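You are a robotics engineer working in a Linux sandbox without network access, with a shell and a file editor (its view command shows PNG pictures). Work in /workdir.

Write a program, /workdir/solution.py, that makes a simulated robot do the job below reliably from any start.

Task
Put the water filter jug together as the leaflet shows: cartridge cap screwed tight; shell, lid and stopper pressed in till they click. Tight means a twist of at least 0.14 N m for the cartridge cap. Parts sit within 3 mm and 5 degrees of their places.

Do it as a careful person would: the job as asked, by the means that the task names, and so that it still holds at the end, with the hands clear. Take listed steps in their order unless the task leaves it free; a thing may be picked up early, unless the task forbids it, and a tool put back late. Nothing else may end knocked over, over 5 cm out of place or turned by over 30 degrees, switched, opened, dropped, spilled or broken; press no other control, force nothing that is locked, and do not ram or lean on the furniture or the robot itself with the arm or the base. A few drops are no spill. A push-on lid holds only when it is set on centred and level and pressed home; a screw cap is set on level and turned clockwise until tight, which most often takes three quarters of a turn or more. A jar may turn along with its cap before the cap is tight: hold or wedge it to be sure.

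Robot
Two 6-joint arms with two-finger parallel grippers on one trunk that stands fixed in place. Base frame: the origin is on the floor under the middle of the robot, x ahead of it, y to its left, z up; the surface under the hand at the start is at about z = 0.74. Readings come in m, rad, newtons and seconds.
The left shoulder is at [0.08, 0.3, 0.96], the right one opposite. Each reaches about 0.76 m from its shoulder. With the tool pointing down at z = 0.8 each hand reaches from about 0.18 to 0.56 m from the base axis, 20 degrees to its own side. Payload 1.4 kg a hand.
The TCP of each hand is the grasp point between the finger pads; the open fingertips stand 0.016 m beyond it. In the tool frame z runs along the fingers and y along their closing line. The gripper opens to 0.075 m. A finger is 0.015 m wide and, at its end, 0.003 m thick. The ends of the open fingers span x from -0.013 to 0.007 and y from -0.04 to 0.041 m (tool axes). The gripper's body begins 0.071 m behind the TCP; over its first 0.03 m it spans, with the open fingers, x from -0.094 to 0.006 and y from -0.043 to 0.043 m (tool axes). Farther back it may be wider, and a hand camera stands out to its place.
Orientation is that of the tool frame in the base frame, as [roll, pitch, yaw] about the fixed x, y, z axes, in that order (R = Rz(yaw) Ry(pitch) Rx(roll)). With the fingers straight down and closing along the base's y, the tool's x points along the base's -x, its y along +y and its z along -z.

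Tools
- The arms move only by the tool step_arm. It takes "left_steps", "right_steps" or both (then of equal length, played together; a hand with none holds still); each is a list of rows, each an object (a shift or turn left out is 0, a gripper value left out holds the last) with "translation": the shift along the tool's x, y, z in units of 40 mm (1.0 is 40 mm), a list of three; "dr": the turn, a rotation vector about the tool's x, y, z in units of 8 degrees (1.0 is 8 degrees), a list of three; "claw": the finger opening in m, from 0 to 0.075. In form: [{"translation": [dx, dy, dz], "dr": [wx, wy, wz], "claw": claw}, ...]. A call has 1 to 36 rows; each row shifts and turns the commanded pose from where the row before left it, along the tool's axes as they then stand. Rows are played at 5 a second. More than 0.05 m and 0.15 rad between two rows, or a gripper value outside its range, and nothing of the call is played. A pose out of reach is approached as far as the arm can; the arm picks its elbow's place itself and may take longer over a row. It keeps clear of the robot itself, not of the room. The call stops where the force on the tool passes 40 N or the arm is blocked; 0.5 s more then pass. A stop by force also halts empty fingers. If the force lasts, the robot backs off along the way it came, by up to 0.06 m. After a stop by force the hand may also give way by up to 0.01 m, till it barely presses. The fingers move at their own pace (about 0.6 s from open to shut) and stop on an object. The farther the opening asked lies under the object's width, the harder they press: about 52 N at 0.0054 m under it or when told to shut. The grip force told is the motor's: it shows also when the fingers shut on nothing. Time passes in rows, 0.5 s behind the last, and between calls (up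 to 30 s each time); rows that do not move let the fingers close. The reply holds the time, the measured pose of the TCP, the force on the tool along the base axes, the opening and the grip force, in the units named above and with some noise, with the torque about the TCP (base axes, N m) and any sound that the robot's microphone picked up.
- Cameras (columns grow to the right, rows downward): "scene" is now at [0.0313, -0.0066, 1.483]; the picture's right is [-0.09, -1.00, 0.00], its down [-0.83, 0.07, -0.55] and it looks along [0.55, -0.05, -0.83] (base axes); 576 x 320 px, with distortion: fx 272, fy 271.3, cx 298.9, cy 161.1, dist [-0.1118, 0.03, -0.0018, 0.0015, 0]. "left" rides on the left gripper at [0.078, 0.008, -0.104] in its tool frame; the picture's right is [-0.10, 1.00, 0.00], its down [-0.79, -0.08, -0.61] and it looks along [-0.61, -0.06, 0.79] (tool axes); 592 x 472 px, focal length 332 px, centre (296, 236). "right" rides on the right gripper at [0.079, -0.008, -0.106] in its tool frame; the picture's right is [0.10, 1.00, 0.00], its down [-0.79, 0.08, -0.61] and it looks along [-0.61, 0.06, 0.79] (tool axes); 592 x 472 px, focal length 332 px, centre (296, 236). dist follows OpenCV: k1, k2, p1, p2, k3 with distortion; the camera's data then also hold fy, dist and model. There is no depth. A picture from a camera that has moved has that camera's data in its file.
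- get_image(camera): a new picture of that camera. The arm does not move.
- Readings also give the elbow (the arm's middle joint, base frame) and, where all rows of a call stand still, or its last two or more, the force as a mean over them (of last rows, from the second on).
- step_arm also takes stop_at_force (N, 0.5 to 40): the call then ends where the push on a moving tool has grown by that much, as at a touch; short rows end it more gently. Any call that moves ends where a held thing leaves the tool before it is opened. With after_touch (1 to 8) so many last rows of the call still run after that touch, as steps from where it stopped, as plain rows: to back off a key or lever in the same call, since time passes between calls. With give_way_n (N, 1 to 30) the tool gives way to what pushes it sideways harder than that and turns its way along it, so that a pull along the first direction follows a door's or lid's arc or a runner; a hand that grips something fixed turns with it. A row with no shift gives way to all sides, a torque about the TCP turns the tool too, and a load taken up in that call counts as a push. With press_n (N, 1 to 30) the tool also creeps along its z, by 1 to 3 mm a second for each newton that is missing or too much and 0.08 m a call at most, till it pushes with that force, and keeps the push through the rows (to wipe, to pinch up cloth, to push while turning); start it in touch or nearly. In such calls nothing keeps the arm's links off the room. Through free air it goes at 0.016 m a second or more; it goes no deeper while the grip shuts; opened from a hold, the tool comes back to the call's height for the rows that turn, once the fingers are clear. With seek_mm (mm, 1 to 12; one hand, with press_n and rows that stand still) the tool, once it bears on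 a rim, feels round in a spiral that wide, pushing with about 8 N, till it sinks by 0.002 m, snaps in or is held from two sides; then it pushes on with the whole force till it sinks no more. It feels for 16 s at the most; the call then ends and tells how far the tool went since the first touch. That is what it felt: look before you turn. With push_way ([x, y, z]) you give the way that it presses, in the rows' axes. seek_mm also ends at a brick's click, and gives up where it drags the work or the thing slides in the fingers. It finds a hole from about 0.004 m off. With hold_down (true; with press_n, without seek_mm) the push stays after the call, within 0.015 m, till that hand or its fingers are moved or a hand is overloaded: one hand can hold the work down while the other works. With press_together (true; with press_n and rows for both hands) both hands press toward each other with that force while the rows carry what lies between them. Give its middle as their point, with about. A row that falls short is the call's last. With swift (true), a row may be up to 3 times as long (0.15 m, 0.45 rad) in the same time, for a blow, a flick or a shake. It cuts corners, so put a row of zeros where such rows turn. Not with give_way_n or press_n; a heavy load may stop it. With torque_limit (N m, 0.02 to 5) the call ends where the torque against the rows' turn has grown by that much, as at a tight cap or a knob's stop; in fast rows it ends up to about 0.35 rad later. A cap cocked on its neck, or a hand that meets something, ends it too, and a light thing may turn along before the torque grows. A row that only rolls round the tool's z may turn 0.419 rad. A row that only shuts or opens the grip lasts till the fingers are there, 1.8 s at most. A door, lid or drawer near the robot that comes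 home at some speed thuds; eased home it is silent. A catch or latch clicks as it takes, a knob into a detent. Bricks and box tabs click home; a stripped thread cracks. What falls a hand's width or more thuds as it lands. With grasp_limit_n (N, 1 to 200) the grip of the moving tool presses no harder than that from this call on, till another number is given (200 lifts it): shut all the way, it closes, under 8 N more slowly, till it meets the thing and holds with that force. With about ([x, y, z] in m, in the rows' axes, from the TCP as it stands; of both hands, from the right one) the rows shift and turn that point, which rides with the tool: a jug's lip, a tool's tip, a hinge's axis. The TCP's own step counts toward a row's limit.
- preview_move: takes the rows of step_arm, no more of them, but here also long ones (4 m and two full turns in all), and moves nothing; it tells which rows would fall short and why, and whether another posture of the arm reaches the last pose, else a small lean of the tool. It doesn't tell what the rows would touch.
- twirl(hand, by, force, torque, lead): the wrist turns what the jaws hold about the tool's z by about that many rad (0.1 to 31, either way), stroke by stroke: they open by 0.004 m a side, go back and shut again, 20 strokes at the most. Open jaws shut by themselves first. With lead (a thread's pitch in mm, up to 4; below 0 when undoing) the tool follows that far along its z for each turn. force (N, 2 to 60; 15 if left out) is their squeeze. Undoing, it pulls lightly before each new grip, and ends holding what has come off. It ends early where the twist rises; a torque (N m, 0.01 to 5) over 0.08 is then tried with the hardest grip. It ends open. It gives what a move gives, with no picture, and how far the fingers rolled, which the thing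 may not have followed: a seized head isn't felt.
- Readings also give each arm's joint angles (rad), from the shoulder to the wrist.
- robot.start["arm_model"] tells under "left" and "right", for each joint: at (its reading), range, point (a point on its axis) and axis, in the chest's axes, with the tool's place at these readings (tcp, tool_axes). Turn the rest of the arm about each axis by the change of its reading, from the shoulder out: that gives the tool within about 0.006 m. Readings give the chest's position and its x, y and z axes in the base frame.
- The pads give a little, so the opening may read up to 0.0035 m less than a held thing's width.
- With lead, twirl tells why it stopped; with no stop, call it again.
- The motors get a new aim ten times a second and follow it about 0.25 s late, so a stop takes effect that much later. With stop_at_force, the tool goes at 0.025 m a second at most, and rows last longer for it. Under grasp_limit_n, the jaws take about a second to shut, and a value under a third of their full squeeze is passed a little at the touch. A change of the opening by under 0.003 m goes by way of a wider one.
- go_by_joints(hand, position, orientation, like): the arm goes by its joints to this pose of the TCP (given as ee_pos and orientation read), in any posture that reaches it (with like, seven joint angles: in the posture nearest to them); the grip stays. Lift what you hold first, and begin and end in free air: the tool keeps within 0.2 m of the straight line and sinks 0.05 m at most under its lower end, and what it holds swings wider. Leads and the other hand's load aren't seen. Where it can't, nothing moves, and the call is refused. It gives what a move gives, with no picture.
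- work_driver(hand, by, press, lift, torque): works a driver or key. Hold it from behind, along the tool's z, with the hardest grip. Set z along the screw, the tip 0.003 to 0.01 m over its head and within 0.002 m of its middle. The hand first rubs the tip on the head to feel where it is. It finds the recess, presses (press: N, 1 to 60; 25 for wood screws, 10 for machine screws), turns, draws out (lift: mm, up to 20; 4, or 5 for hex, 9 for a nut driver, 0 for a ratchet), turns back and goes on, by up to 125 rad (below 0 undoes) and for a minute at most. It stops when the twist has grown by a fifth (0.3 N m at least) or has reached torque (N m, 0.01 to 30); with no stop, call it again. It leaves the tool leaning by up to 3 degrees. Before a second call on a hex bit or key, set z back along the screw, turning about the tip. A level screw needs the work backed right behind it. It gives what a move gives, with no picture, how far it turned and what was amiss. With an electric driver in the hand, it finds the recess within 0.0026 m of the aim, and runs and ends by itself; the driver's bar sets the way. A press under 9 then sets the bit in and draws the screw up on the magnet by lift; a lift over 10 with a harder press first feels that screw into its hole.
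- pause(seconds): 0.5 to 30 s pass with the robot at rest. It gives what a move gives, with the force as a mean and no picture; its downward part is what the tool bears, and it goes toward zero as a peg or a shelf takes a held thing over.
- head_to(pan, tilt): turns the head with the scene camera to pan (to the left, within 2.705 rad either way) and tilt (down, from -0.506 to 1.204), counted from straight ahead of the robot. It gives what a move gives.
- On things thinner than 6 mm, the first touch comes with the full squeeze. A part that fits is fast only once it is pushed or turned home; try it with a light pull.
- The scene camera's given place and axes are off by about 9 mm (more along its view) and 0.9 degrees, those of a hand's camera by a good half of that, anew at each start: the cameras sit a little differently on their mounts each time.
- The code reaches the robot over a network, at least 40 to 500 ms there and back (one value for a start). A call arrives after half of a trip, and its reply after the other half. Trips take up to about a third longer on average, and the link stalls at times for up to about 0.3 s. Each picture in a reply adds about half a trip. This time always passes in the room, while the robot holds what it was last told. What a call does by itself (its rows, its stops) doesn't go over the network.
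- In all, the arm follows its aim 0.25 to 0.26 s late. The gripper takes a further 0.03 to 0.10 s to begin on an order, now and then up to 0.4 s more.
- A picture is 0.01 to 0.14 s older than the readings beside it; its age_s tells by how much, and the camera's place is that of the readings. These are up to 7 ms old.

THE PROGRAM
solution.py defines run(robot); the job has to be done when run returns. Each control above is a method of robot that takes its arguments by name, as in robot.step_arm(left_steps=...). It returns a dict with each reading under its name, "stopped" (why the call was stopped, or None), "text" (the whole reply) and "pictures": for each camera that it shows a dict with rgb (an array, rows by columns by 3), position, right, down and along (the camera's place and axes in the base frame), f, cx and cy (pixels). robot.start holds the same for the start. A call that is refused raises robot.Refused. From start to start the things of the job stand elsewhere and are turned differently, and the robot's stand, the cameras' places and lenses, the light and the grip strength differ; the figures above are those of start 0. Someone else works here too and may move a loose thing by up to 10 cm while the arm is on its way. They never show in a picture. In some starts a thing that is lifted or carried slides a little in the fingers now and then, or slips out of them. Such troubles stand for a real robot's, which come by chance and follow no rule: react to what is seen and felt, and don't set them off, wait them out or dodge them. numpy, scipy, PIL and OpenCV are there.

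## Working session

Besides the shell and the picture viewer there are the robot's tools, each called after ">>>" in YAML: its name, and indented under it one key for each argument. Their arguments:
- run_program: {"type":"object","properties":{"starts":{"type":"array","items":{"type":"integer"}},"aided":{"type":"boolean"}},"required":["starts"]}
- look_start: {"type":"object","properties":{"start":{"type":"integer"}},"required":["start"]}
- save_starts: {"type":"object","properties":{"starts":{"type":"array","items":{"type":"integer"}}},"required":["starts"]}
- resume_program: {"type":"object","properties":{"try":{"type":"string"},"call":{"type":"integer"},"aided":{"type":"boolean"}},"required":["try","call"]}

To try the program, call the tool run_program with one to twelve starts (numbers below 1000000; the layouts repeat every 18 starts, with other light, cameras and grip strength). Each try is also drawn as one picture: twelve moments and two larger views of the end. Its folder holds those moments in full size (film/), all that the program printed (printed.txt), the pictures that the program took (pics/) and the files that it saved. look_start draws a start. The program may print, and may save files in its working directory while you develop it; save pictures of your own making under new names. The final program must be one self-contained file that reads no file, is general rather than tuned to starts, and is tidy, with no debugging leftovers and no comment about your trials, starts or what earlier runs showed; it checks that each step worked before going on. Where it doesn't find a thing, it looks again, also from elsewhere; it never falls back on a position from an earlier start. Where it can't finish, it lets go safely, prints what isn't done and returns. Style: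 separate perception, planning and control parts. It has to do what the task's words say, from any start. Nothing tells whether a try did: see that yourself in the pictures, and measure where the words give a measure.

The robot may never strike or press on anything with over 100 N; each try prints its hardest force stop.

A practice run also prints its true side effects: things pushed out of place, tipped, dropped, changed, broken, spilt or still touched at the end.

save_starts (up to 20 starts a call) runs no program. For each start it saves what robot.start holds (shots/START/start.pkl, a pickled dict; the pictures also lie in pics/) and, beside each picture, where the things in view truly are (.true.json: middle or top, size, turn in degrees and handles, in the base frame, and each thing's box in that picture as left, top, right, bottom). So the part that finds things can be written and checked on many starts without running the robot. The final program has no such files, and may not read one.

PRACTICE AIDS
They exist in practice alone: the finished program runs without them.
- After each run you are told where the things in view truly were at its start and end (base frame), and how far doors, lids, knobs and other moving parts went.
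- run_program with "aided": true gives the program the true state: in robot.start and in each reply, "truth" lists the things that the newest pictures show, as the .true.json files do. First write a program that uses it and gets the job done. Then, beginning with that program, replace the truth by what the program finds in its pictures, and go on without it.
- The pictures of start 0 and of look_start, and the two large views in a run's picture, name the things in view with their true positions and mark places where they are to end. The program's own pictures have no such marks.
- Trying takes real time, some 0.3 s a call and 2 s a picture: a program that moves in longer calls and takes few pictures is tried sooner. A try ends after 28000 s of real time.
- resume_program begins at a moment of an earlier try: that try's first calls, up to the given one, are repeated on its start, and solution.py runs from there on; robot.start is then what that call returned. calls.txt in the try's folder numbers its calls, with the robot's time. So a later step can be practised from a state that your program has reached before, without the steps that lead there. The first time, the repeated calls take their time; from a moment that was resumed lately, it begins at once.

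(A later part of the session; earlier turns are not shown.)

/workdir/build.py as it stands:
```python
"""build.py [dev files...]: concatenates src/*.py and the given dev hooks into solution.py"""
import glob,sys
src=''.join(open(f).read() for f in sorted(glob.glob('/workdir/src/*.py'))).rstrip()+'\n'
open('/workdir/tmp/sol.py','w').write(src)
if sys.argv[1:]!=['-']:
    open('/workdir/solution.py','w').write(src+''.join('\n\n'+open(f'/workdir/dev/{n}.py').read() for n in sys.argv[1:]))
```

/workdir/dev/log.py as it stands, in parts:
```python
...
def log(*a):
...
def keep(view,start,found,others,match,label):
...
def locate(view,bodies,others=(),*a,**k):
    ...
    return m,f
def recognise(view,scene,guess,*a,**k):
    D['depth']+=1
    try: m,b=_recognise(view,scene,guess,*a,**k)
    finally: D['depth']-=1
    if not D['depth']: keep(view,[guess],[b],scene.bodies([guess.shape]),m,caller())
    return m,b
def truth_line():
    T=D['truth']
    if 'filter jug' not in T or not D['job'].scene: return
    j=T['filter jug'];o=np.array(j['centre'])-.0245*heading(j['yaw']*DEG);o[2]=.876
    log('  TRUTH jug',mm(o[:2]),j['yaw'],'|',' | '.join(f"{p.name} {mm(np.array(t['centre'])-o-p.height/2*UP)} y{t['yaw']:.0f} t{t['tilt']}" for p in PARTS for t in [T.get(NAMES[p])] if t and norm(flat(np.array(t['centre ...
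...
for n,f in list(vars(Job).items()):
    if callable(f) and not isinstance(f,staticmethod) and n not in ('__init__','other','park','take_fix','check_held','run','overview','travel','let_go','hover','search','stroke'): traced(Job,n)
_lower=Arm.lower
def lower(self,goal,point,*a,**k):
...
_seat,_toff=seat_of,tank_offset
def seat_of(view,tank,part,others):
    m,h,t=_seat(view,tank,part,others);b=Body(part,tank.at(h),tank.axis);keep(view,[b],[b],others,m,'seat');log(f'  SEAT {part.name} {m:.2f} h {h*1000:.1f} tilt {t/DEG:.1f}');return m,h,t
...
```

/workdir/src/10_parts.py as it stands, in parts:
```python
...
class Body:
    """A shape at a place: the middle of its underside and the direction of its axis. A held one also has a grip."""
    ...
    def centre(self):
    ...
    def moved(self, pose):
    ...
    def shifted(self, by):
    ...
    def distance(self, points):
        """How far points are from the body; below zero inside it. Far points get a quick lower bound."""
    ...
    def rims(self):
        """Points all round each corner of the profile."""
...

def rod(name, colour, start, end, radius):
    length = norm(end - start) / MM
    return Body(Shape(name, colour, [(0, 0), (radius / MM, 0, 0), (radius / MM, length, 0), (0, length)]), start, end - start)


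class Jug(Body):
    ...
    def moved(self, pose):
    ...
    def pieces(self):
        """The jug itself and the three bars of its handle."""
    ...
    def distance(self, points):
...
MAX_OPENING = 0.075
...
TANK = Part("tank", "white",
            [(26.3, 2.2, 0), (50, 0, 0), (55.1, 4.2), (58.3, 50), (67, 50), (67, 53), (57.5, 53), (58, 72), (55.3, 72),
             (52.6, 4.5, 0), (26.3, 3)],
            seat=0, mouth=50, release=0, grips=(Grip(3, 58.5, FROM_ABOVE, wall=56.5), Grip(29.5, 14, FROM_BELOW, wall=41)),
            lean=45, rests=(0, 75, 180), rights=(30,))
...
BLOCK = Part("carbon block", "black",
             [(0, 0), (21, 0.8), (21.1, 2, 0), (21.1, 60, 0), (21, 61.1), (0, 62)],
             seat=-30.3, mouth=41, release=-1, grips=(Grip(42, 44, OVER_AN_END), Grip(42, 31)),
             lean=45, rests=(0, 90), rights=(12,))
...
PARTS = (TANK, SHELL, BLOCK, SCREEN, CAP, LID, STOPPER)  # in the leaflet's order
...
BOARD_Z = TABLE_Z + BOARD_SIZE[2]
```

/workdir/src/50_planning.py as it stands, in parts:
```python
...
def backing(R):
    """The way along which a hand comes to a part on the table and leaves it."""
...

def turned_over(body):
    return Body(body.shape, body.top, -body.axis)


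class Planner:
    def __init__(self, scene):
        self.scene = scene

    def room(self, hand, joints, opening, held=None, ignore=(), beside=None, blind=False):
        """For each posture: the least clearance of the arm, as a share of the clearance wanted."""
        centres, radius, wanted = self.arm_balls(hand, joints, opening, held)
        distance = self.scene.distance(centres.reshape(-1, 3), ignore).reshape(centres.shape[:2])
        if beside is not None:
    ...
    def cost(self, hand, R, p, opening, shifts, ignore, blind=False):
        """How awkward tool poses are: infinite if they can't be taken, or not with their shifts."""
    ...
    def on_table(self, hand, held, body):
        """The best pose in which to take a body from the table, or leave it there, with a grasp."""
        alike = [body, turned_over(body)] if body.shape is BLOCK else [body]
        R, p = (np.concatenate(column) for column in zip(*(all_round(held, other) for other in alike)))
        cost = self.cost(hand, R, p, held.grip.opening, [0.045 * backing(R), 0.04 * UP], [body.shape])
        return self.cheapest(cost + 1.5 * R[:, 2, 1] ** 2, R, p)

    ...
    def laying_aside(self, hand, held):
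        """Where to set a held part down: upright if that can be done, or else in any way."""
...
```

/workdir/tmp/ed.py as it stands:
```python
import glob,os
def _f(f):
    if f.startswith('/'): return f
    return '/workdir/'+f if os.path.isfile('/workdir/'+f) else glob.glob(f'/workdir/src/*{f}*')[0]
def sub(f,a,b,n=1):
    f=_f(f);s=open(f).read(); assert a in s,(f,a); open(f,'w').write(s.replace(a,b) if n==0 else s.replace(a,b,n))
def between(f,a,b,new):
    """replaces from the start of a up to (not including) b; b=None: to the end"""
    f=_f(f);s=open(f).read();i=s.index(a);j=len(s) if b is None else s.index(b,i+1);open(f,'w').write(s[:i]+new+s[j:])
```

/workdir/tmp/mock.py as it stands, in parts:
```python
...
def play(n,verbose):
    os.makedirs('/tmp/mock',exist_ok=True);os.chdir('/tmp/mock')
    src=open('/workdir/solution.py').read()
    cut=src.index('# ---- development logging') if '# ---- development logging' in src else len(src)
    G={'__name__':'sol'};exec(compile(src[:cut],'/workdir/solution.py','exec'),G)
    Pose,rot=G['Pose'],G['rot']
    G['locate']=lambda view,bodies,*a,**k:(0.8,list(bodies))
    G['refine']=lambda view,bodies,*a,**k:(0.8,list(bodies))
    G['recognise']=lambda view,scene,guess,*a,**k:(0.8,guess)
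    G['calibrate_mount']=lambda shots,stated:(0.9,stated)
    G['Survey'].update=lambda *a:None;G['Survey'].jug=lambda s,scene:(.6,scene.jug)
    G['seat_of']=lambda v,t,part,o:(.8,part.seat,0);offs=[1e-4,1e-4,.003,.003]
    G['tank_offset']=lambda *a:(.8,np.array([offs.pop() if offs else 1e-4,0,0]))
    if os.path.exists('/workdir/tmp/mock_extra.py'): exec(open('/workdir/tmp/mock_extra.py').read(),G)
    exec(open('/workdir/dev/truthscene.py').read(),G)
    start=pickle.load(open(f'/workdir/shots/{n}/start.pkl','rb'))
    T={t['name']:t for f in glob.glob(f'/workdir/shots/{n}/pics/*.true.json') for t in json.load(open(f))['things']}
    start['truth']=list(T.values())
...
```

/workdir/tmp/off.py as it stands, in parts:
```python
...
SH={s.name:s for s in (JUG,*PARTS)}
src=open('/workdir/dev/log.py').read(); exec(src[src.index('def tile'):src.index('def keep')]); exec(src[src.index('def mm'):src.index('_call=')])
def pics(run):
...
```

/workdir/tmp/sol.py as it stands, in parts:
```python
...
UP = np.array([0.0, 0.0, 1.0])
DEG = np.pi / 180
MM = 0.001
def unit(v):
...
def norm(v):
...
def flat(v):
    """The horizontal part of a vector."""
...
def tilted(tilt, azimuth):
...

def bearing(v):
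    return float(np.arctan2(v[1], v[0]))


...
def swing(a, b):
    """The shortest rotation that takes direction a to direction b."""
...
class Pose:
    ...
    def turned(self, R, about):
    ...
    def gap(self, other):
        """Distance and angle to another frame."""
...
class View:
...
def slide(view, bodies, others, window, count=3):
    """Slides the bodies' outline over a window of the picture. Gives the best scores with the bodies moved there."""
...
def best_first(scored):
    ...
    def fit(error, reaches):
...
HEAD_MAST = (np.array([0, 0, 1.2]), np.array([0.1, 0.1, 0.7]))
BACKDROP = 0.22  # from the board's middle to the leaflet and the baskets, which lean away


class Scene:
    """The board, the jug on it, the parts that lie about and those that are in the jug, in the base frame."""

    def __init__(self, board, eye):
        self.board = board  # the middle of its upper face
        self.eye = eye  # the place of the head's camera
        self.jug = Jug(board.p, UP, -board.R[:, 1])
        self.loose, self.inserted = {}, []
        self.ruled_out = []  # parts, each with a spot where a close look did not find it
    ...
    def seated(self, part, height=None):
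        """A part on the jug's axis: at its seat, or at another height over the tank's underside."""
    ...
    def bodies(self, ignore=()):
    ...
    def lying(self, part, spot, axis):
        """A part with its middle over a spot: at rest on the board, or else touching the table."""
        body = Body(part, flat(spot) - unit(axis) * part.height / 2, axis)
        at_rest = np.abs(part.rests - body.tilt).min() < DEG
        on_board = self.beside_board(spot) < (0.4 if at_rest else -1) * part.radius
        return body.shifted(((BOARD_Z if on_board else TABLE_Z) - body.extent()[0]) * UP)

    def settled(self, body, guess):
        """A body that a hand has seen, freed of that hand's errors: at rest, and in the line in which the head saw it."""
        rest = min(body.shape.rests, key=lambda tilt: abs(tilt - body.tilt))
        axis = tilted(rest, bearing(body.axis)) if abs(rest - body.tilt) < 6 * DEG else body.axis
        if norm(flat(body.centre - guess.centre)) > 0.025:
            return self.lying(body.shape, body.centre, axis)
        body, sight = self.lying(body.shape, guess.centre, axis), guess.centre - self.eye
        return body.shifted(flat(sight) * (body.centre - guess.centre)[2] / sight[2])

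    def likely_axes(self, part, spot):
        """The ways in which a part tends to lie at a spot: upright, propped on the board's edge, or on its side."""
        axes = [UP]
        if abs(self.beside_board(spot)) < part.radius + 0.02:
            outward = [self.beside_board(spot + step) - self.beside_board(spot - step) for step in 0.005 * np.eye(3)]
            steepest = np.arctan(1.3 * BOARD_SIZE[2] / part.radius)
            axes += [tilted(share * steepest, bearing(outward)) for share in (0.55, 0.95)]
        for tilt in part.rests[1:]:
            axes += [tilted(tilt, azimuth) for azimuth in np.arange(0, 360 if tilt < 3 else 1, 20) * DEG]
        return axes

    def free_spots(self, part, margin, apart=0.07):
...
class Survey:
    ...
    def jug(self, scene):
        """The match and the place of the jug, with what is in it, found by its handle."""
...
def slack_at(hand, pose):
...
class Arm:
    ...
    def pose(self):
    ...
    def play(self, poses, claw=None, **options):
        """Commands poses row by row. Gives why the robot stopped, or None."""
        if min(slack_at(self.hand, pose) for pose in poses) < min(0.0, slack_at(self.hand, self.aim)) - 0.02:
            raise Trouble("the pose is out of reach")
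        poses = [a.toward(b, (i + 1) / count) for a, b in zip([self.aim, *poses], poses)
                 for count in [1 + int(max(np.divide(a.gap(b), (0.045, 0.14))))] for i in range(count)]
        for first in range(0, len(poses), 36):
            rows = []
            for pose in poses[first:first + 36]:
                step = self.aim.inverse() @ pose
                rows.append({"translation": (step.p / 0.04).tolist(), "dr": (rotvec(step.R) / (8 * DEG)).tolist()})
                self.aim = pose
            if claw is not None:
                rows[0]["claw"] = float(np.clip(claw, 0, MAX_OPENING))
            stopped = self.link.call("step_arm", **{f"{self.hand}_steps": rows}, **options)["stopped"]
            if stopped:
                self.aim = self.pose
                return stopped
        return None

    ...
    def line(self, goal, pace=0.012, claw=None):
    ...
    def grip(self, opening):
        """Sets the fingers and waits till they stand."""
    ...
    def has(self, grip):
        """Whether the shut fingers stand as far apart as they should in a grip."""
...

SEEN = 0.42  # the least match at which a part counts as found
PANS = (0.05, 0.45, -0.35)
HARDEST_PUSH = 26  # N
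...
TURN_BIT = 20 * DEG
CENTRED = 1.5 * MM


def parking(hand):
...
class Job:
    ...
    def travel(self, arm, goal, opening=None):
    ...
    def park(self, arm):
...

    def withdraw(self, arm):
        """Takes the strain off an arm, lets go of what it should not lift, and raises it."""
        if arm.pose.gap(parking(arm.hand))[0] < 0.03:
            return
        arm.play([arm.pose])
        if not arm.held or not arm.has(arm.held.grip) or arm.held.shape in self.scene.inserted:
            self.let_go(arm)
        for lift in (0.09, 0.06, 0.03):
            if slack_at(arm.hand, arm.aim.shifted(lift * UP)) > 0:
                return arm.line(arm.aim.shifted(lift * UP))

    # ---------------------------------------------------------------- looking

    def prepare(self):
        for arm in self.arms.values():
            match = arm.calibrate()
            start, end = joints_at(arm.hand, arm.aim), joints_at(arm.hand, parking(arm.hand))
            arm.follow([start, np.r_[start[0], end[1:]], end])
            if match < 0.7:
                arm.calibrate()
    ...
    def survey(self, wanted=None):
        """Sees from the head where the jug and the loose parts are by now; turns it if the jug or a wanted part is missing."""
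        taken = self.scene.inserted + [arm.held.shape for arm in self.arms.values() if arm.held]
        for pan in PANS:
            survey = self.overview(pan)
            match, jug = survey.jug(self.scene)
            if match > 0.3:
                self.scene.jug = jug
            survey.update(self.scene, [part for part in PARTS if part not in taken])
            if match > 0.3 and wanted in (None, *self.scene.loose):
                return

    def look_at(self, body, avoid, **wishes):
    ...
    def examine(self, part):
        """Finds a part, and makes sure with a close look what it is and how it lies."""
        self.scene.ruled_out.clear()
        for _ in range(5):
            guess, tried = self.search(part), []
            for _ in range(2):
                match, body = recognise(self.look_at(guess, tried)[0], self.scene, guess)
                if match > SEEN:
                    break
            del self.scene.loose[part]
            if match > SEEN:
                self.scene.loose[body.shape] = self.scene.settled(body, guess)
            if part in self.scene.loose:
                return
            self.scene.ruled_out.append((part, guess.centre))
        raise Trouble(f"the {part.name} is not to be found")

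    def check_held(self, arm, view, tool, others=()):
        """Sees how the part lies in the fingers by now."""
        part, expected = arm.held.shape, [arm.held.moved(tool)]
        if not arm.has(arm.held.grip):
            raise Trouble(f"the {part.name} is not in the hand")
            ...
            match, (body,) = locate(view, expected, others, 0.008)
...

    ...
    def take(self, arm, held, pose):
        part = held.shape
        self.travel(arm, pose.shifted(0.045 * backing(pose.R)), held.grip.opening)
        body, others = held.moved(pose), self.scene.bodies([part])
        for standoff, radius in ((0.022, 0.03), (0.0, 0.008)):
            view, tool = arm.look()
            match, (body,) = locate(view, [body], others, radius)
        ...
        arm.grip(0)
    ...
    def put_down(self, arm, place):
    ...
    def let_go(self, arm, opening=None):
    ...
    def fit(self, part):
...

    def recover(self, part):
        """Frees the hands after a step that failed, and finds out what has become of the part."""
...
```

```bash
cd /workdir/tmp; python - <<'E'
from ed import *
sub('00_','''def bearing(v):''','''def directions(spacing):
    """Directions all over the sphere, about an angle apart."""
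    return [tilted(tilt, azimuth) for tilt in np.linspace(0, np.pi, 1 + round(np.pi / spacing))
            for azimuth in np.linspace(0, 2 * np.pi, max(1, round(2 * np.pi * np.sin(tilt) / spacing)), endpoint=False)]


def bearing(v):''')
sub('10_','''def rod(name''','''def centred(shape, centre, axis):
    return Body(shape, centre - unit(axis) * shape.height / 2, axis)


def rod(name''')
sub('30_','Body(part, flat(spot) - unit(axis) * part.height / 2, axis)','centred(part, flat(spot), axis)')
between('30_','    def settled(','    def likely_axes','''    def settled(self, body, guess):
        """A body that a hand has seen, freed of that hand's errors: at rest, and in the line in which the head saw it.
        One that lies on something else stays as it was seen."""
        rest = min(body.shape.rests, key=lambda tilt: abs(tilt - body.tilt))
        axis = tilted(rest, bearing(body.axis)) if abs(rest - body.tilt) < 6 * DEG else body.axis
        grounded = self.lying(body.shape, body.centre, axis)
        if self.distance(grounded.rims(), [body.shape], ground=False).min() < 0 and body.foot[2] > grounded.foot[2] + 0.008:
            return body
        if norm(flat(body.centre - guess.centre)) > 0.025:
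            return grounded
        body, sight = self.lying(body.shape, guess.centre, axis), guess.centre - self.eye
        return body.shifted(flat(sight) * (body.centre - guess.centre)[2] / sight[2])

    def in_place(self, body):
        """Whether a part is where it is to be let go in the jug, or lower."""
        part, seat = body.shape, self.seated(body.shape)
        return (norm(flat(body.centre - seat.centre)) < 6 * MM and body.tilt < 6 * DEG
                and body.foot[2] - seat.foot[2] < min(part.release - part.seat, 0.012) + 4 * MM)

''')
between('30_','def recognise(','def seat_of','''def best_pose(view, starts, others, radius, count):
    """Slides each of several bodies over the picture, and fits the most promising. Gives the best match and its body."""
    trials = []
    for body in starts:
        trials += slide(view, [body], others, view.f * radius / norm(body.centre - view.camera.p), 1)
    fits = [locate(view, start, others, 0.014, 0.2) for _, start in best_first(trials)[:count]]
    match, (body,) = max(fits, key=lambda fit: fit[0] - 0.04 * fit[1][0].tilt, default=(0.0, starts[:1]))
    return match, turned_over(body) if body.shape is BLOCK and body.axis[2] < 0 else body


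def recognise(view, scene, guess, radius=0.035):
    """Finds what lies where a part is thought to be: that part or one like it in a likely way, or else that part
    in any way. Gives the match and the body."""
    others, fits = scene.bodies([guess.shape]), []
    for part in PARTS:
        if part.colour == guess.shape.colour and abs(part.radius - guess.shape.radius) < 0.01 and part not in scene.inserted:
            starts = [scene.lying(part, guess.centre, axis) for axis in [guess.axis] + scene.likely_axes(part, guess.centre)]
            fits.append(best_pose(view, starts, others, radius, 5))
    if max(match for match, _ in fits) < SEEN + 0.1:
        starts = [scene.lying(guess.shape, guess.centre, axis).shifted(rise * UP)
                  for axis in directions(18 * DEG) for rise in (0, 0.02)]
        fits.append(best_pose(view, starts, scene.bodies(scene.loose), radius, 10))
    return max(fits, key=lambda fit: fit[0] - 0.04 * fit[1].tilt)


def recognise_on_jug(view, scene, part):
    """Finds a part that lies in any way on the jug or in it. Gives the match and the body."""
    stack = [scene.seated(other) for other in scene.inserted] or scene.jug.pieces()
    match, (host, *_) = locate(view, stack, (), 0.03, 0.06)
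    if match > 0.2:
        view.camera = view.camera.turned(swing(host.axis, UP), host.foot).shifted(stack[0].foot - host.foot)
    low, high = scene.seated(part).centre, scene.seated(part, max(part.mouth, TANK.height) + 0.01).centre
    centres = np.linspace(low, high, 2 + int(norm(high - low) / 0.018))
    fits = [best_pose(view, [centred(part, centre, axis) for centre in centres for axis in axes], stack, 0.05, 6)
            for axes in ([UP], directions(22 * DEG))]
    return max(fits, key=lambda fit: fit[0] - 0.04 * fit[1].tilt)


''')
sub('30_','''which lean away
''','''which lean away
SEEN = 0.42  # the least match at which a part counts as found
''')
sub('70_','SEEN = 0.42  # the least match at which a part counts as found\n','')
between('50_','def turned_over','class Planner','''def opening_at(held, body):
    """How wide the fingers open to take a body: less where it lies in the jug."""
    return held.grip.opening if body.centre[2] < BOARD_Z + 0.11 else min(MAX_OPENING, held.grip.width + 0.012)


''')
sub('10_','''def rod(name''','''def turned_over(body):
    return Body(body.shape, body.top, -body.axis)


def rod(name''')
sub('50_','self.cost(hand, R, p, held.grip.opening,','self.cost(hand, R, p, opening_at(held, body),')
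sub('70_','''        self.travel(arm, pose.shifted(0.045 * backing(pose.R)), held.grip.opening)
        body, others = held.moved(pose), self.scene.bodies([part])
''','''        body, others = held.moved(pose), self.scene.bodies([part])
        self.travel(arm, pose.shifted(0.045 * backing(pose.R)), opening_at(held, body))
''')
sub('60_','min(0.0, slack_at(self.hand, self.aim)) - 0.02:','min(0.0, *(slack_at(self.hand, pose) for pose in (self.aim, self.pose))) - 0.02:')
sub('60_','''        if min(slack_at(self.hand, pose) for pose in poses) < min(0.0, *(slack_at(self.hand, pose) for pose in (self.aim, self.pose))) - 0.02:''','''        now, commanded, *slacks = (slack_at(self.hand, pose) for pose in (self.pose, self.aim, *poses))
        if min(slacks) < min(0.0, now, commanded) - 0.02:''')
between('70_','    def withdraw(','    # ---------------------------------------------------------------- looking','''    def withdraw(self, arm):
        """Takes the strain off an arm, lets go of what it should not lift, and raises it."""
        if arm.held and not arm.has(arm.held.grip):
            lost = arm.held.moved(arm.pose)
            if norm(flat(lost.centre - self.scene.jug.foot)) > TANK.radius + lost.shape.radius / 2:
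                self.scene.loose[lost.shape] = self.scene.lying(lost.shape, lost.centre, UP)
            self.let_go(arm)
        if arm.pose.gap(parking(arm.hand))[0] < 0.03:
            return
        arm.play([arm.pose])
        if not arm.held or arm.held.shape in self.scene.inserted:
            self.let_go(arm)
        for lift in (0.09, 0.06, 0.03):
            if slack_at(arm.hand, arm.aim.shifted(lift * UP)) > 0:
                return arm.line(arm.aim.shifted(lift * UP))

''')
sub('70_','''    def check_held(''','''    def examine_jug(self, part):
        """Finds out whether a part is in its place, or lies astray on the jug."""
        was_in, tried = part in self.scene.inserted, []
        if was_in:
            self.scene.inserted.remove(part)
        self.scene.loose[part] = self.scene.seated(part, part.mouth)
        for _ in range(2 + was_in):
            match, body = recognise_on_jug(self.look_at(self.scene.loose[part], tried, lean=15 * DEG)[0], self.scene, part)
            if match > SEEN:
                break
        del self.scene.loose[part]
        if match > SEEN and self.scene.in_place(body):
            self.scene.inserted.append(part)
        elif match > SEEN:
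            self.scene.loose[part] = body

    def check_held(''')
between('70_','    def recover(',None,'''    def free_hands(self):
        """Takes both hands away from the work, and sets down what they hold."""
        for arm in self.arms.values():
            self.withdraw(arm)
        for arm in self.arms.values():
            if arm.held:
                self.put_down(arm, self.planner.laying_aside(arm.hand, arm.held))
            self.park(arm)

    def recover(self):
        """Frees the hands after a step that failed, and finds out what has become of the jug and the next part."""
        self.free_hands()
        self.survey()
        part = next((part for part in PARTS if part not in self.done), None)
        if part and part not in self.scene.loose:
            self.examine_jug(part)

    def persevere(self, step, *arguments):
        for attempt in range(ATTEMPTS):
            try:
                if attempt and self.scene:
                    self.recover()
                return step(*arguments)
            except Trouble:
                if attempt == ATTEMPTS - 1:
                    raise

    def run(self):
        try:
            self.prepare()
            for part in PARTS:
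                self.persevere(self.fit, part)
                self.done.append(part)
            self.persevere(self.centre_tank)
        except Trouble as trouble:
            missing = ", ".join(f"the {part.name}" for part in PARTS if part not in self.done) or "centring the tank"
            print(f"Not done: {missing} ({trouble}).")
        for _ in range(3 if self.scene else 0):
            try:
                return self.free_hands()
            except Trouble as trouble:
                print(f"The hands are not clear yet ({trouble}).")


def run(robot):
    Job(robot).run()
''')
sub('70_','CENTRED = 1.5 * MM','CENTRED = 1.5 * MM\nATTEMPTS = 6')
sub('70_','''        self.scene.ruled_out.clear()
''','''        if part in self.scene.loose and on_jug(self.scene.loose[part]):
            return
        self.scene.ruled_out.clear()
''')
sub('70_','''        taken = self.scene.inserted + [arm.held.shape for arm in self.arms.values() if arm.held]
''','''        taken = self.scene.inserted + [arm.held.shape for arm in self.arms.values() if arm.held]
        taken += [part for part, body in self.scene.loose.items() if on_jug(body)]
''')
sub('70_','''        self.free_hands()
        self.survey()
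        part = next((part for part in PARTS if part not in self.done), None)
        if part and part not in self.scene.loose:
            self.examine_jug(part)
''','''        self.free_hands()
        part = next((part for part in PARTS if part not in self.done), None)
        on_table = part in self.scene.loose and not on_jug(self.scene.loose[part])
        self.survey()
        if part and not on_table:
            self.examine_jug(part)
''')
sub('50_','held.grip.opening if body.centre[2] < BOARD_Z + 0.11 else min(MAX_OPENING, held.grip.width + 0.012)','min(MAX_OPENING, held.grip.width + 0.012) if on_jug(body) else held.grip.opening')
sub('30_','''class Scene:''','''def on_jug(body):
    return body.centre[2] > BOARD_Z + 0.11


class Scene:''')
sub('dev/log.py',"def truth_line():","""_roj=recognise_on_jug
def recognise_on_jug(view,scene,part):
    D['depth']+=1
    try: m,b=_roj(view,scene,part)
    finally: D['depth']-=1
    keep(view,[scene.seated(part)],[b],scene.bodies([part]),m,'on_jug');truth_line();return m,b
def truth_line():""")
sub('dev/log.py',"'search','stroke')","'search','stroke','persevere','withdraw')")
sub('tmp/mock.py',"    G['calibrate_mount']","    G['recognise_on_jug']=lambda view,scene,part:(0.8,scene.seated(part))\n    G['calibrate_mount']")
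E
cd ..; python build.py truthscene log; OMP_NUM_THREADS=1 python tmp/mock.py 3 9 2>&1 | cut -c1-150; sed -n 1,30p tmp/off.py
```

```text
3: calls 500 sim 758 wall 6 cpu 6
9: calls 565 sim 868 wall 54 cpu 54
import sys,json,pickle,glob,time,os; sys.path.insert(0,'/workdir/tmp')
from sol import *
import sol
np.set_printoptions(precision=1,suppress=True,linewidth=170)
SH={s.name:s for s in (JUG,*PARTS)}
src=open('/workdir/dev/log.py').read(); exec(src[src.index('def tile'):src.index('def keep')]); exec(src[src.index('def mm'):src.index('_call=')])
def pics(run):
    calls=[int(l.split()[0]) for l in open(f'/workdir/runs/{run}/calls.txt') if 'get_image' in l]
    fs=sorted((f for f in glob.glob(f'/workdir/runs/{run}/pics/*.png') if '/000_' not in f),key=lambda f:int(os.path.basename(f).split('_')[0]))
    return dict(zip(calls[len(calls)-len(fs):],fs))
def picture(f):
    p=json.load(open(f[:-3]+'json'));p['rgb']=cv2.imread(f)[:,:,::-1];return p
def unpack(bs): return [x for b in bs for x in (Jug(b[1],b[2],b[3] if len(b)>3 else (0,-1,0)).pieces() if b[0]=='jug' else [Body(SH[b[0]],b[1],b[2])])]
def fits(run,sel=lambda r:True):
    P=pics(run)
    for r in pickle.load(open(f'/workdir/runs/{run}/fits.pkl','rb')):
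        r['name']=r['found'][0][0]
        if not sel(r): continue
        v=View(picture(P[r['pic']]),Pose(*r['camera']));v.free=np.unpackbits(r['free'])[:v.free.size].reshape(v.free.shape)
        for k in ('start','found','others'): r[k]=unpack(r[k])
        yield v,r
def grid(ims,c):
    ims=ims+[ims[0]*0]*(-len(ims)%c); return np.vstack([np.hstack(ims[i:i+c]) for i in range(0,len(ims),c)])
```

>>> run_program:
  starts: [37,43,50,45,38,44,42,40,47,51]
  aided: true

```text
start 37: the program ran to its end; ended at 902 s after 615 calls; force stops 0; side effects: none; picture: runs/013_start37/film.png
truly, at the start (base frame, m): filter tank middle [0.422, 0.295, 0.792], turned -90.0 degrees; carbon block middle [0.283, 0.127, 0.787], turned -161.0 degrees; filter screen middle [0.511, 0.039, 0.761], turned 57.0 degrees; cartridge shell middle [0.301, -0.102, 0.793], turned 171.0 degrees; cartridge cap middle [0.562, -0.043, 0.753], turned 13.0 degrees; tank lid middle [0.348, 0.402, 0.77], turned -90.0 degrees; filler stopper middle [0.553, 0.314, 0.754], turned -38.0 degrees; filter jug middle [0.392, 0.115, 0.841], turned -90.0 degrees; filter board middle [0.392, 0.14, 0.748], turned -90.0 degrees; filter leaflet middle [0.753, 0.147, 0.873], turned -91.0 degrees; red napkin middle [0.653, 0.612, 0.775], its own corners [[0.611, 0.601, 0.753], [0.702, 0.547, 0.746], [0.78, 0.613, 0.763], [0.607, 0.718, 0.745]], 40% lying open
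truly, at the end (base frame, m): filter tank middle [0.388, 0.142, 0.912], turned -117.0 degrees; cartridge shell middle [0.388, 0.142, 0.88], turned -161.0 degrees; tank lid middle [0.388, 0.142, 0.954], turned -161.0 degrees; filler stopper middle [0.388, 0.142, 0.973], turned -68.0 degrees
calls 615 sim 902 wall 1313 cpu 84

start 43: the program ran to its end; ended at 1202 s after 802 calls; force stops 0; side effects: none; picture: runs/013_start43/film.png
truly, at the start (base frame, m): filter tank middle [0.564, 0.258, 0.792], turned -104.0 degrees; carbon block middle [0.422, -0.07, 0.787], turned -116.0 degrees; filter screen middle [0.611, -0.22, 0.762], turned -106.0 degrees; cartridge shell middle [0.678, -0.105, 0.77], turned 85.0 degrees; cartridge cap middle [0.507, -0.269, 0.761], turned 10.0 degrees; tank lid middle [0.458, 0.443, 0.765], turned -172.0 degrees; filler stopper middle [0.432, 0.297, 0.77], turned -128.0 degrees; filter jug middle [0.492, 0.065, 0.841], turned -90.0 degrees; filter board middle [0.492, 0.09, 0.748], turned -90.0 degrees; filter leaflet middle [0.821, 0.143, 0.873], turned -103.0 degrees
truly, at the end (base frame, m): filter tank middle [0.493, 0.092, 0.912], turned -110.0 degrees; cartridge shell middle [0.493, 0.092, 0.88], turned 152.0 degrees; tank lid middle [0.493, 0.092, 0.954], turned 124.0 degrees; filler stopper middle [0.493, 0.092, 0.973], turned -147.0 degrees
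calls 802 sim 1202 wall 1806 cpu 116

start 50: the program ran to its end; ended at 1084 s after 642 calls; force stops 0; side effects: none; picture: runs/013_start50/film.png
truly, at the start (base frame, m): filter tank middle [0.476, 0.259, 0.787], turned 86.0 degrees; carbon block middle [0.414, -0.266, 0.771], turned -148.0 degrees; filter screen middle [0.214, -0.12, 0.758], turned -99.0 degrees; cartridge shell middle [0.531, -0.092, 0.77], turned 89.0 degrees; cartridge cap middle [0.463, -0.182, 0.765], turned -164.0 degrees; tank lid middle [0.235, 0.405, 0.764], turned -171.0 degrees; filler stopper middle [0.342, 0.294, 0.77], turned 176.0 degrees; filter jug middle [0.342, 0.065, 0.841], turned -90.0 degrees; filter board middle [0.342, 0.09, 0.748], turned -90.0 degrees; filter leaflet middle [0.674, 0.203, 0.873], turned -91.0 degrees; red napkin middle [0.603, 0.562, 0.775], its own corners [[0.561, 0.551, 0.753], [0.652, 0.497, 0.746], [0.73, 0.563, 0.763], [0.557, 0.668, 0.745]], 40% lying open; blue tea towel middle [0.657, 0.594, 0.759], its own corners [[0.544, 0.641, 0.747], [0.65, 0.598, 0.745], [0.81, 0.529, 0.746], [0.652, 0.474, 0.745]], 23% lying open; linen basket middle [0.677, 0.573, 0.772], turned 0.0 degrees
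truly, at the end (base frame, m): filter tank middle [0.347, 0.088, 0.912], turned 55.0 degrees; cartridge shell middle [0.347, 0.088, 0.88], turned 156.0 degrees; tank lid middle [0.347, 0.088, 0.954], turned 86.0 degrees; filler stopper middle [0.347, 0.088, 0.973], turned -168.0 degrees
calls 642 sim 1084 wall 1635 cpu 190

start 45: the program ran to its end; ended at 1201 s after 715 calls; force stops 0; side effects: none; picture: runs/013_start45/film.png
truly, at the start (base frame, m): filter tank middle [0.472, 0.245, 0.792], turned -90.0 degrees; carbon block middle [0.285, -0.006, 0.761], turned 88.0 degrees; filter screen middle [0.461, -0.276, 0.75], turned -151.0 degrees; cartridge shell middle [0.594, -0.125, 0.777], turned -166.0 degrees; cartridge cap middle [0.35, -0.171, 0.769], turned -7.0 degrees; tank lid middle [0.388, 0.43, 0.768], turned -92.0 degrees; filler stopper middle [0.303, 0.141, 0.754], turned -178.0 degrees; filter jug middle [0.442, 0.065, 0.841], turned -90.0 degrees; filter board middle [0.442, 0.09, 0.748], turned -90.0 degrees; filter leaflet middle [0.786, 0.2, 0.873], turned -70.0 degrees; red napkin middle [0.703, 0.562, 0.775], its own corners [[0.661, 0.551, 0.753], [0.752, 0.497, 0.746], [0.83, 0.563, 0.763], [0.657, 0.668, 0.745]], 40% lying open
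truly, at the end (base frame, m): filter tank middle [0.441, 0.139, 0.912], turned -111.0 degrees; cartridge shell middle [0.441, 0.139, 0.88], turned -89.0 degrees; tank lid middle [0.441, 0.139, 0.954], turned -161.0 degrees; filler stopper middle [0.441, 0.139, 0.973], turned -128.0 degrees
calls 715 sim 1201 wall 2009 cpu 306

start 38: the program ran to its end; ended at 1032 s after 610 calls; force stops 0; side effects: none; picture: runs/013_start38/film.png
truly, at the start (base frame, m): filter tank middle [0.472, 0.295, 0.792], turned -90.0 degrees; carbon block middle [0.301, 0.077, 0.771], turned -87.0 degrees; filter screen middle [0.536, -0.062, 0.766], turned 33.0 degrees; cartridge shell middle [0.382, -0.253, 0.77], turned 11.0 degrees; cartridge cap middle [0.572, 0.113, 0.762], turned 47.0 degrees; tank lid middle [0.397, 0.476, 0.769], turned 69.0 degrees; filler stopper middle [0.537, 0.498, 0.754], turned 131.0 degrees; filter jug middle [0.442, 0.115, 0.841], turned -90.0 degrees; filter board middle [0.442, 0.14, 0.748], turned -90.0 degrees; filter leaflet middle [0.816, 0.155, 0.873], turned -93.0 degrees
truly, at the end (base frame, m): filter tank middle [0.442, 0.139, 0.912], turned -108.0 degrees; cartridge shell middle [0.442, 0.139, 0.88], turned -150.0 degrees; tank lid middle [0.442, 0.139, 0.954], turned -10.0 degrees; filler stopper middle [0.442, 0.139, 0.973], turned 60.0 degrees
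calls 610 sim 1032 wall 1480 cpu 67

start 44: the program ran to its end; ended at 1236 s after 680 calls; force stops 0; side effects: none; picture: runs/013_start44/film.png
truly, at the start (base frame, m): filter tank middle [0.642, 0.142, 0.785], turned -3.0 degrees; carbon block middle [0.33, 0.087, 0.761], turned -91.0 degrees; filter screen middle [0.354, -0.195, 0.75], turned 138.0 degrees; cartridge shell middle [0.35, -0.039, 0.777], turned -169.0 degrees; cartridge cap middle [0.578, -0.317, 0.769], turned 78.0 degrees; tank lid middle [0.424, 0.212, 0.77], turned 176.0 degrees; filler stopper middle [0.508, 0.347, 0.754], turned 50.0 degrees; filter jug middle [0.492, -0.035, 0.841], turned -90.0 degrees; filter board middle [0.492, -0.01, 0.748], turned -90.0 degrees; red napkin middle [0.753, 0.462, 0.775], its own corners [[0.711, 0.451, 0.753], [0.802, 0.397, 0.746], [0.88, 0.463, 0.763], [0.707, 0.568, 0.745]], 40% lying open
truly, at the end (base frame, m): filter tank middle [0.489, 0.003, 0.912], turned -45.0 degrees; cartridge shell middle [0.489, 0.003, 0.88], turned 173.0 degrees; tank lid middle [0.489, 0.003, 0.954], turned 165.0 degrees; filler stopper middle [0.489, 0.003, 0.973], turned 70.0 degrees
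calls 680 sim 1236 wall 1750 cpu 94

start 42: the program ran to its end; ended at 1126 s after 657 calls; force stops 0; side effects: none; picture: runs/013_start42/film.png
truly, at the start (base frame, m): filter tank middle [0.522, 0.295, 0.792], turned -90.0 degrees; carbon block middle [0.639, 0.052, 0.771], turned -80.0 degrees; filter screen middle [0.397, -0.129, 0.766], turned 145.0 degrees; cartridge shell middle [0.644, -0.156, 0.777], turned -159.0 degrees; cartridge cap middle [0.537, -0.212, 0.762], turned -169.0 degrees; tank lid middle [0.442, 0.474, 0.769], turned 53.0 degrees; filler stopper middle [0.598, 0.461, 0.77], turned 77.0 degrees; filter jug middle [0.492, 0.115, 0.841], turned -90.0 degrees
truly, at the end (base frame, m): filter tank middle [0.486, 0.139, 0.912], turned -114.0 degrees; cartridge shell middle [0.486, 0.139, 0.88], turned -77.0 degrees; tank lid middle [0.486, 0.139, 0.954], turned -10.0 degrees; filler stopper middle [0.486, 0.139, 0.973], turned 37.0 degrees
calls 657 sim 1126 wall 1597 cpu 71

start 40: the program ran to its end; ended at 560 s after 272 calls; force stops 0; side effects: none; picture: runs/013_start40/film.png
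truly, at the start (base frame, m): filter tank middle [0.498, 0.259, 0.792], turned 81.0 degrees; carbon block middle [0.57, -0.167, 0.761], turned 90.0 degrees; filter screen middle [0.266, 0.011, 0.758], turned -142.0 degrees; cartridge shell middle [0.532, 0.012, 0.777], turned 125.0 degrees; cartridge cap middle [0.348, -0.084, 0.769], turned 8.0 degrees; tank lid middle [0.297, 0.364, 0.77], turned 58.0 degrees; filler stopper middle [0.442, 0.461, 0.754], turned 135.0 degrees; filter jug middle [0.392, 0.065, 0.841], turned -90.0 degrees; filter board middle [0.392, 0.09, 0.748], turned -90.0 degrees; red napkin middle [0.653, 0.562, 0.775], its own corners [[0.611, 0.551, 0.753], [0.702, 0.497, 0.746], [0.78, 0.563, 0.763], [0.607, 0.668, 0.745]], 40% lying open; filter leaflet middle [0.773, 0.149, 0.873], turned -107.0 degrees; blue tea towel middle [0.707, 0.594, 0.759], its own corners [[0.594, 0.641, 0.747], [0.7, 0.598, 0.745], [0.86, 0.529, 0.746], [0.702, 0.474, 0.745]], 23% lying open; linen basket middle [0.727, 0.573, 0.772], turned 0.0 degrees
truly, at the end (base frame, m): filter tank middle [0.393, 0.09, 0.912], turned 64.0 degrees; carbon block middle [0.393, 0.091, 0.877], turned 13.0 degrees; filter screen middle [0.265, 0.011, 0.758], turned -143.0 degrees; cartridge shell middle [0.393, 0.09, 0.88], turned 166.0 degrees; cartridge cap middle [0.348, -0.084, 0.769], turned 8.0 degrees; tank lid middle [0.297, 0.364, 0.77], turned 58.0 degrees; filler stopper middle [0.459, 0.444, 0.754], turned 134.0 degrees
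Not done: the screen, the cartridge cap, the lid, the stopper (neither hand can get there).
calls 272 sim 560 wall 1080 cpu 311

start 47: the program ran to its end; ended at 1058 s after 686 calls; force stops 2, the hardest at 44 N; side effects: none; picture: runs/013_start47/film.png
truly, at the start (base frame, m): filter tank middle [0.561, 0.188, 0.776], turned 91.0 degrees; carbon block middle [0.392, -0.401, 0.761], turned -3.0 degrees; filter screen middle [0.425, -0.245, 0.766], turned -166.0 degrees; cartridge shell middle [0.548, -0.196, 0.777], turned -62.0 degrees; cartridge cap middle [0.259, -0.089, 0.762], turned 96.0 degrees; tank lid middle [0.306, 0.312, 0.766], turned 103.0 degrees; filler stopper middle [0.487, 0.3, 0.77], turned 73.0 degrees; filter jug middle [0.392, -0.035, 0.841], turned -90.0 degrees; red napkin middle [0.653, 0.462, 0.775], its own corners [[0.611, 0.451, 0.753], [0.702, 0.397, 0.746], [0.78, 0.463, 0.763], [0.607, 0.568, 0.745]], 40% lying open; filter board middle [0.392, -0.01, 0.748], turned -90.0 degrees; blue tea towel middle [0.707, 0.494, 0.759], its own corners [[0.594, 0.541, 0.747], [0.7, 0.498, 0.745], [0.86, 0.429, 0.746], [0.702, 0.374, 0.745]], 23% lying open; linen basket middle [0.727, 0.473, 0.772], turned 0.0 degrees; green dish cloth middle [0.789, 0.477, 0.772], its own corners [[0.716, 0.391, 0.755], [0.86, 0.402, 0.745], [0.81, 0.47, 0.803], [0.697, 0.542, 0.805]], 32% lying open
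truly, at the end (base frame, m): filter tank middle [0.393, -0.011, 0.912], turned 47.0 degrees; cartridge shell middle [0.393, -0.011, 0.88], turned -39.0 degrees; tank lid middle [0.393, -0.011, 0.954], turned 142.0 degrees; filler stopper middle [0.393, -0.011, 0.973], turned 33.0 degrees
calls 686 sim 1058 wall 1749 cpu 211

start 51: the program ran to its end; ended at 801 s after 595 calls; force stops 0; side effects: none; picture: runs/013_start51/film.png
truly, at the start (base frame, m): filter tank middle [0.3, 0.201, 0.792], turned 82.0 degrees; carbon block middle [0.566, -0.241, 0.761], turned 90.0 degrees; filter screen middle [0.535, -0.091, 0.75], turned -167.0 degrees; cartridge shell middle [0.546, 0.017, 0.777], turned 101.0 degrees; cartridge cap middle [0.323, -0.287, 0.769], turned -112.0 degrees; tank lid middle [0.325, 0.379, 0.766], turned 43.0 degrees; filler stopper middle [0.546, 0.194, 0.754], turned 102.0 degrees; filter jug middle [0.392, 0.015, 0.841], turned -90.0 degrees; filter board middle [0.392, 0.04, 0.748], turned -90.0 degrees; red napkin middle [0.653, 0.512, 0.775], its own corners [[0.611, 0.501, 0.753], [0.702, 0.447, 0.746], [0.78, 0.513, 0.763], [0.607, 0.618, 0.745]], 40% lying open; filter leaflet middle [0.721, 0.056, 0.873], turned -94.0 degrees; linen basket middle [0.727, 0.523, 0.772], turned 0.0 degrees
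truly, at the end (base frame, m): filter tank middle [0.39, 0.038, 0.912], turned 110.0 degrees; cartridge shell middle [0.39, 0.038, 0.88], turned 106.0 degrees; tank lid middle [0.39, 0.038, 0.954], turned -65.0 degrees; filler stopper middle [0.39, 0.038, 0.973], turned 69.0 degrees
calls 595 sim 801 wall 1225 cpu 68
```

```bash
cd /workdir; ls; ls runs | tail -30; wc -l src/*.py; cat lg; cat build.py
```

```text
build.py
dev
lg
log.txt
mkres.py
moves.txt
mv_
pics
runs
shots
solution.py
src
start0
tmp
008_start13
008_start16
008_start3
008_start5
009_start0
009_start10
009_start12
009_start16
009_start3
009_start5
010_start19
010_start20
010_start21
010_start25
010_start26
010_start27
010_start28
010_start32
011_start28
012_start28
013_start37
013_start38
013_start40
013_start42
013_start43
013_start44
013_start45
013_start47
013_start50
013_start51
  127 src/00_geometry.py
  248 src/10_parts.py
  255 src/20_vision.py
  181 src/30_scene.py
  124 src/35_survey.py
   76 src/40_kinematics.py
  280 src/50_planning.py
  188 src/60_control.py
  452 src/70_job.py
 1931 total
#!/bin/bash
# lg RUN FROM TO [pattern]: log lines between two call numbers
awk -v a=$2 -v b=$3 '{n=substr($1,2)+0} n>=a&&n<=b' runs/$1/log.txt | grep -E "${4:-.}" | sed -E 's/ +/ /g; s/\[ /[/g; s/\. /  /g; s/ +/ /g; s/(TRUTH jug[^|]*\|[^|]*)\|.*(\|[^|]*)$/\1\2/; s/cartridge //g' | cut -c1-${W:-170}
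"""build.py [dev files...]: concatenates src/*.py and the given dev hooks into solution.py"""
import glob,sys
src=''.join(open(f).read() for f in sorted(glob.glob('/workdir/src/*.py'))).rstrip()+'\n'
open('/workdir/tmp/sol.py','w').write(src)
if sys.argv[1:]!=['-']:
    open('/workdir/solution.py','w').write(src+''.join('\n\n'+open(f'/workdir/dev/{n}.py').read() for n in sys.argv[1:]))
```

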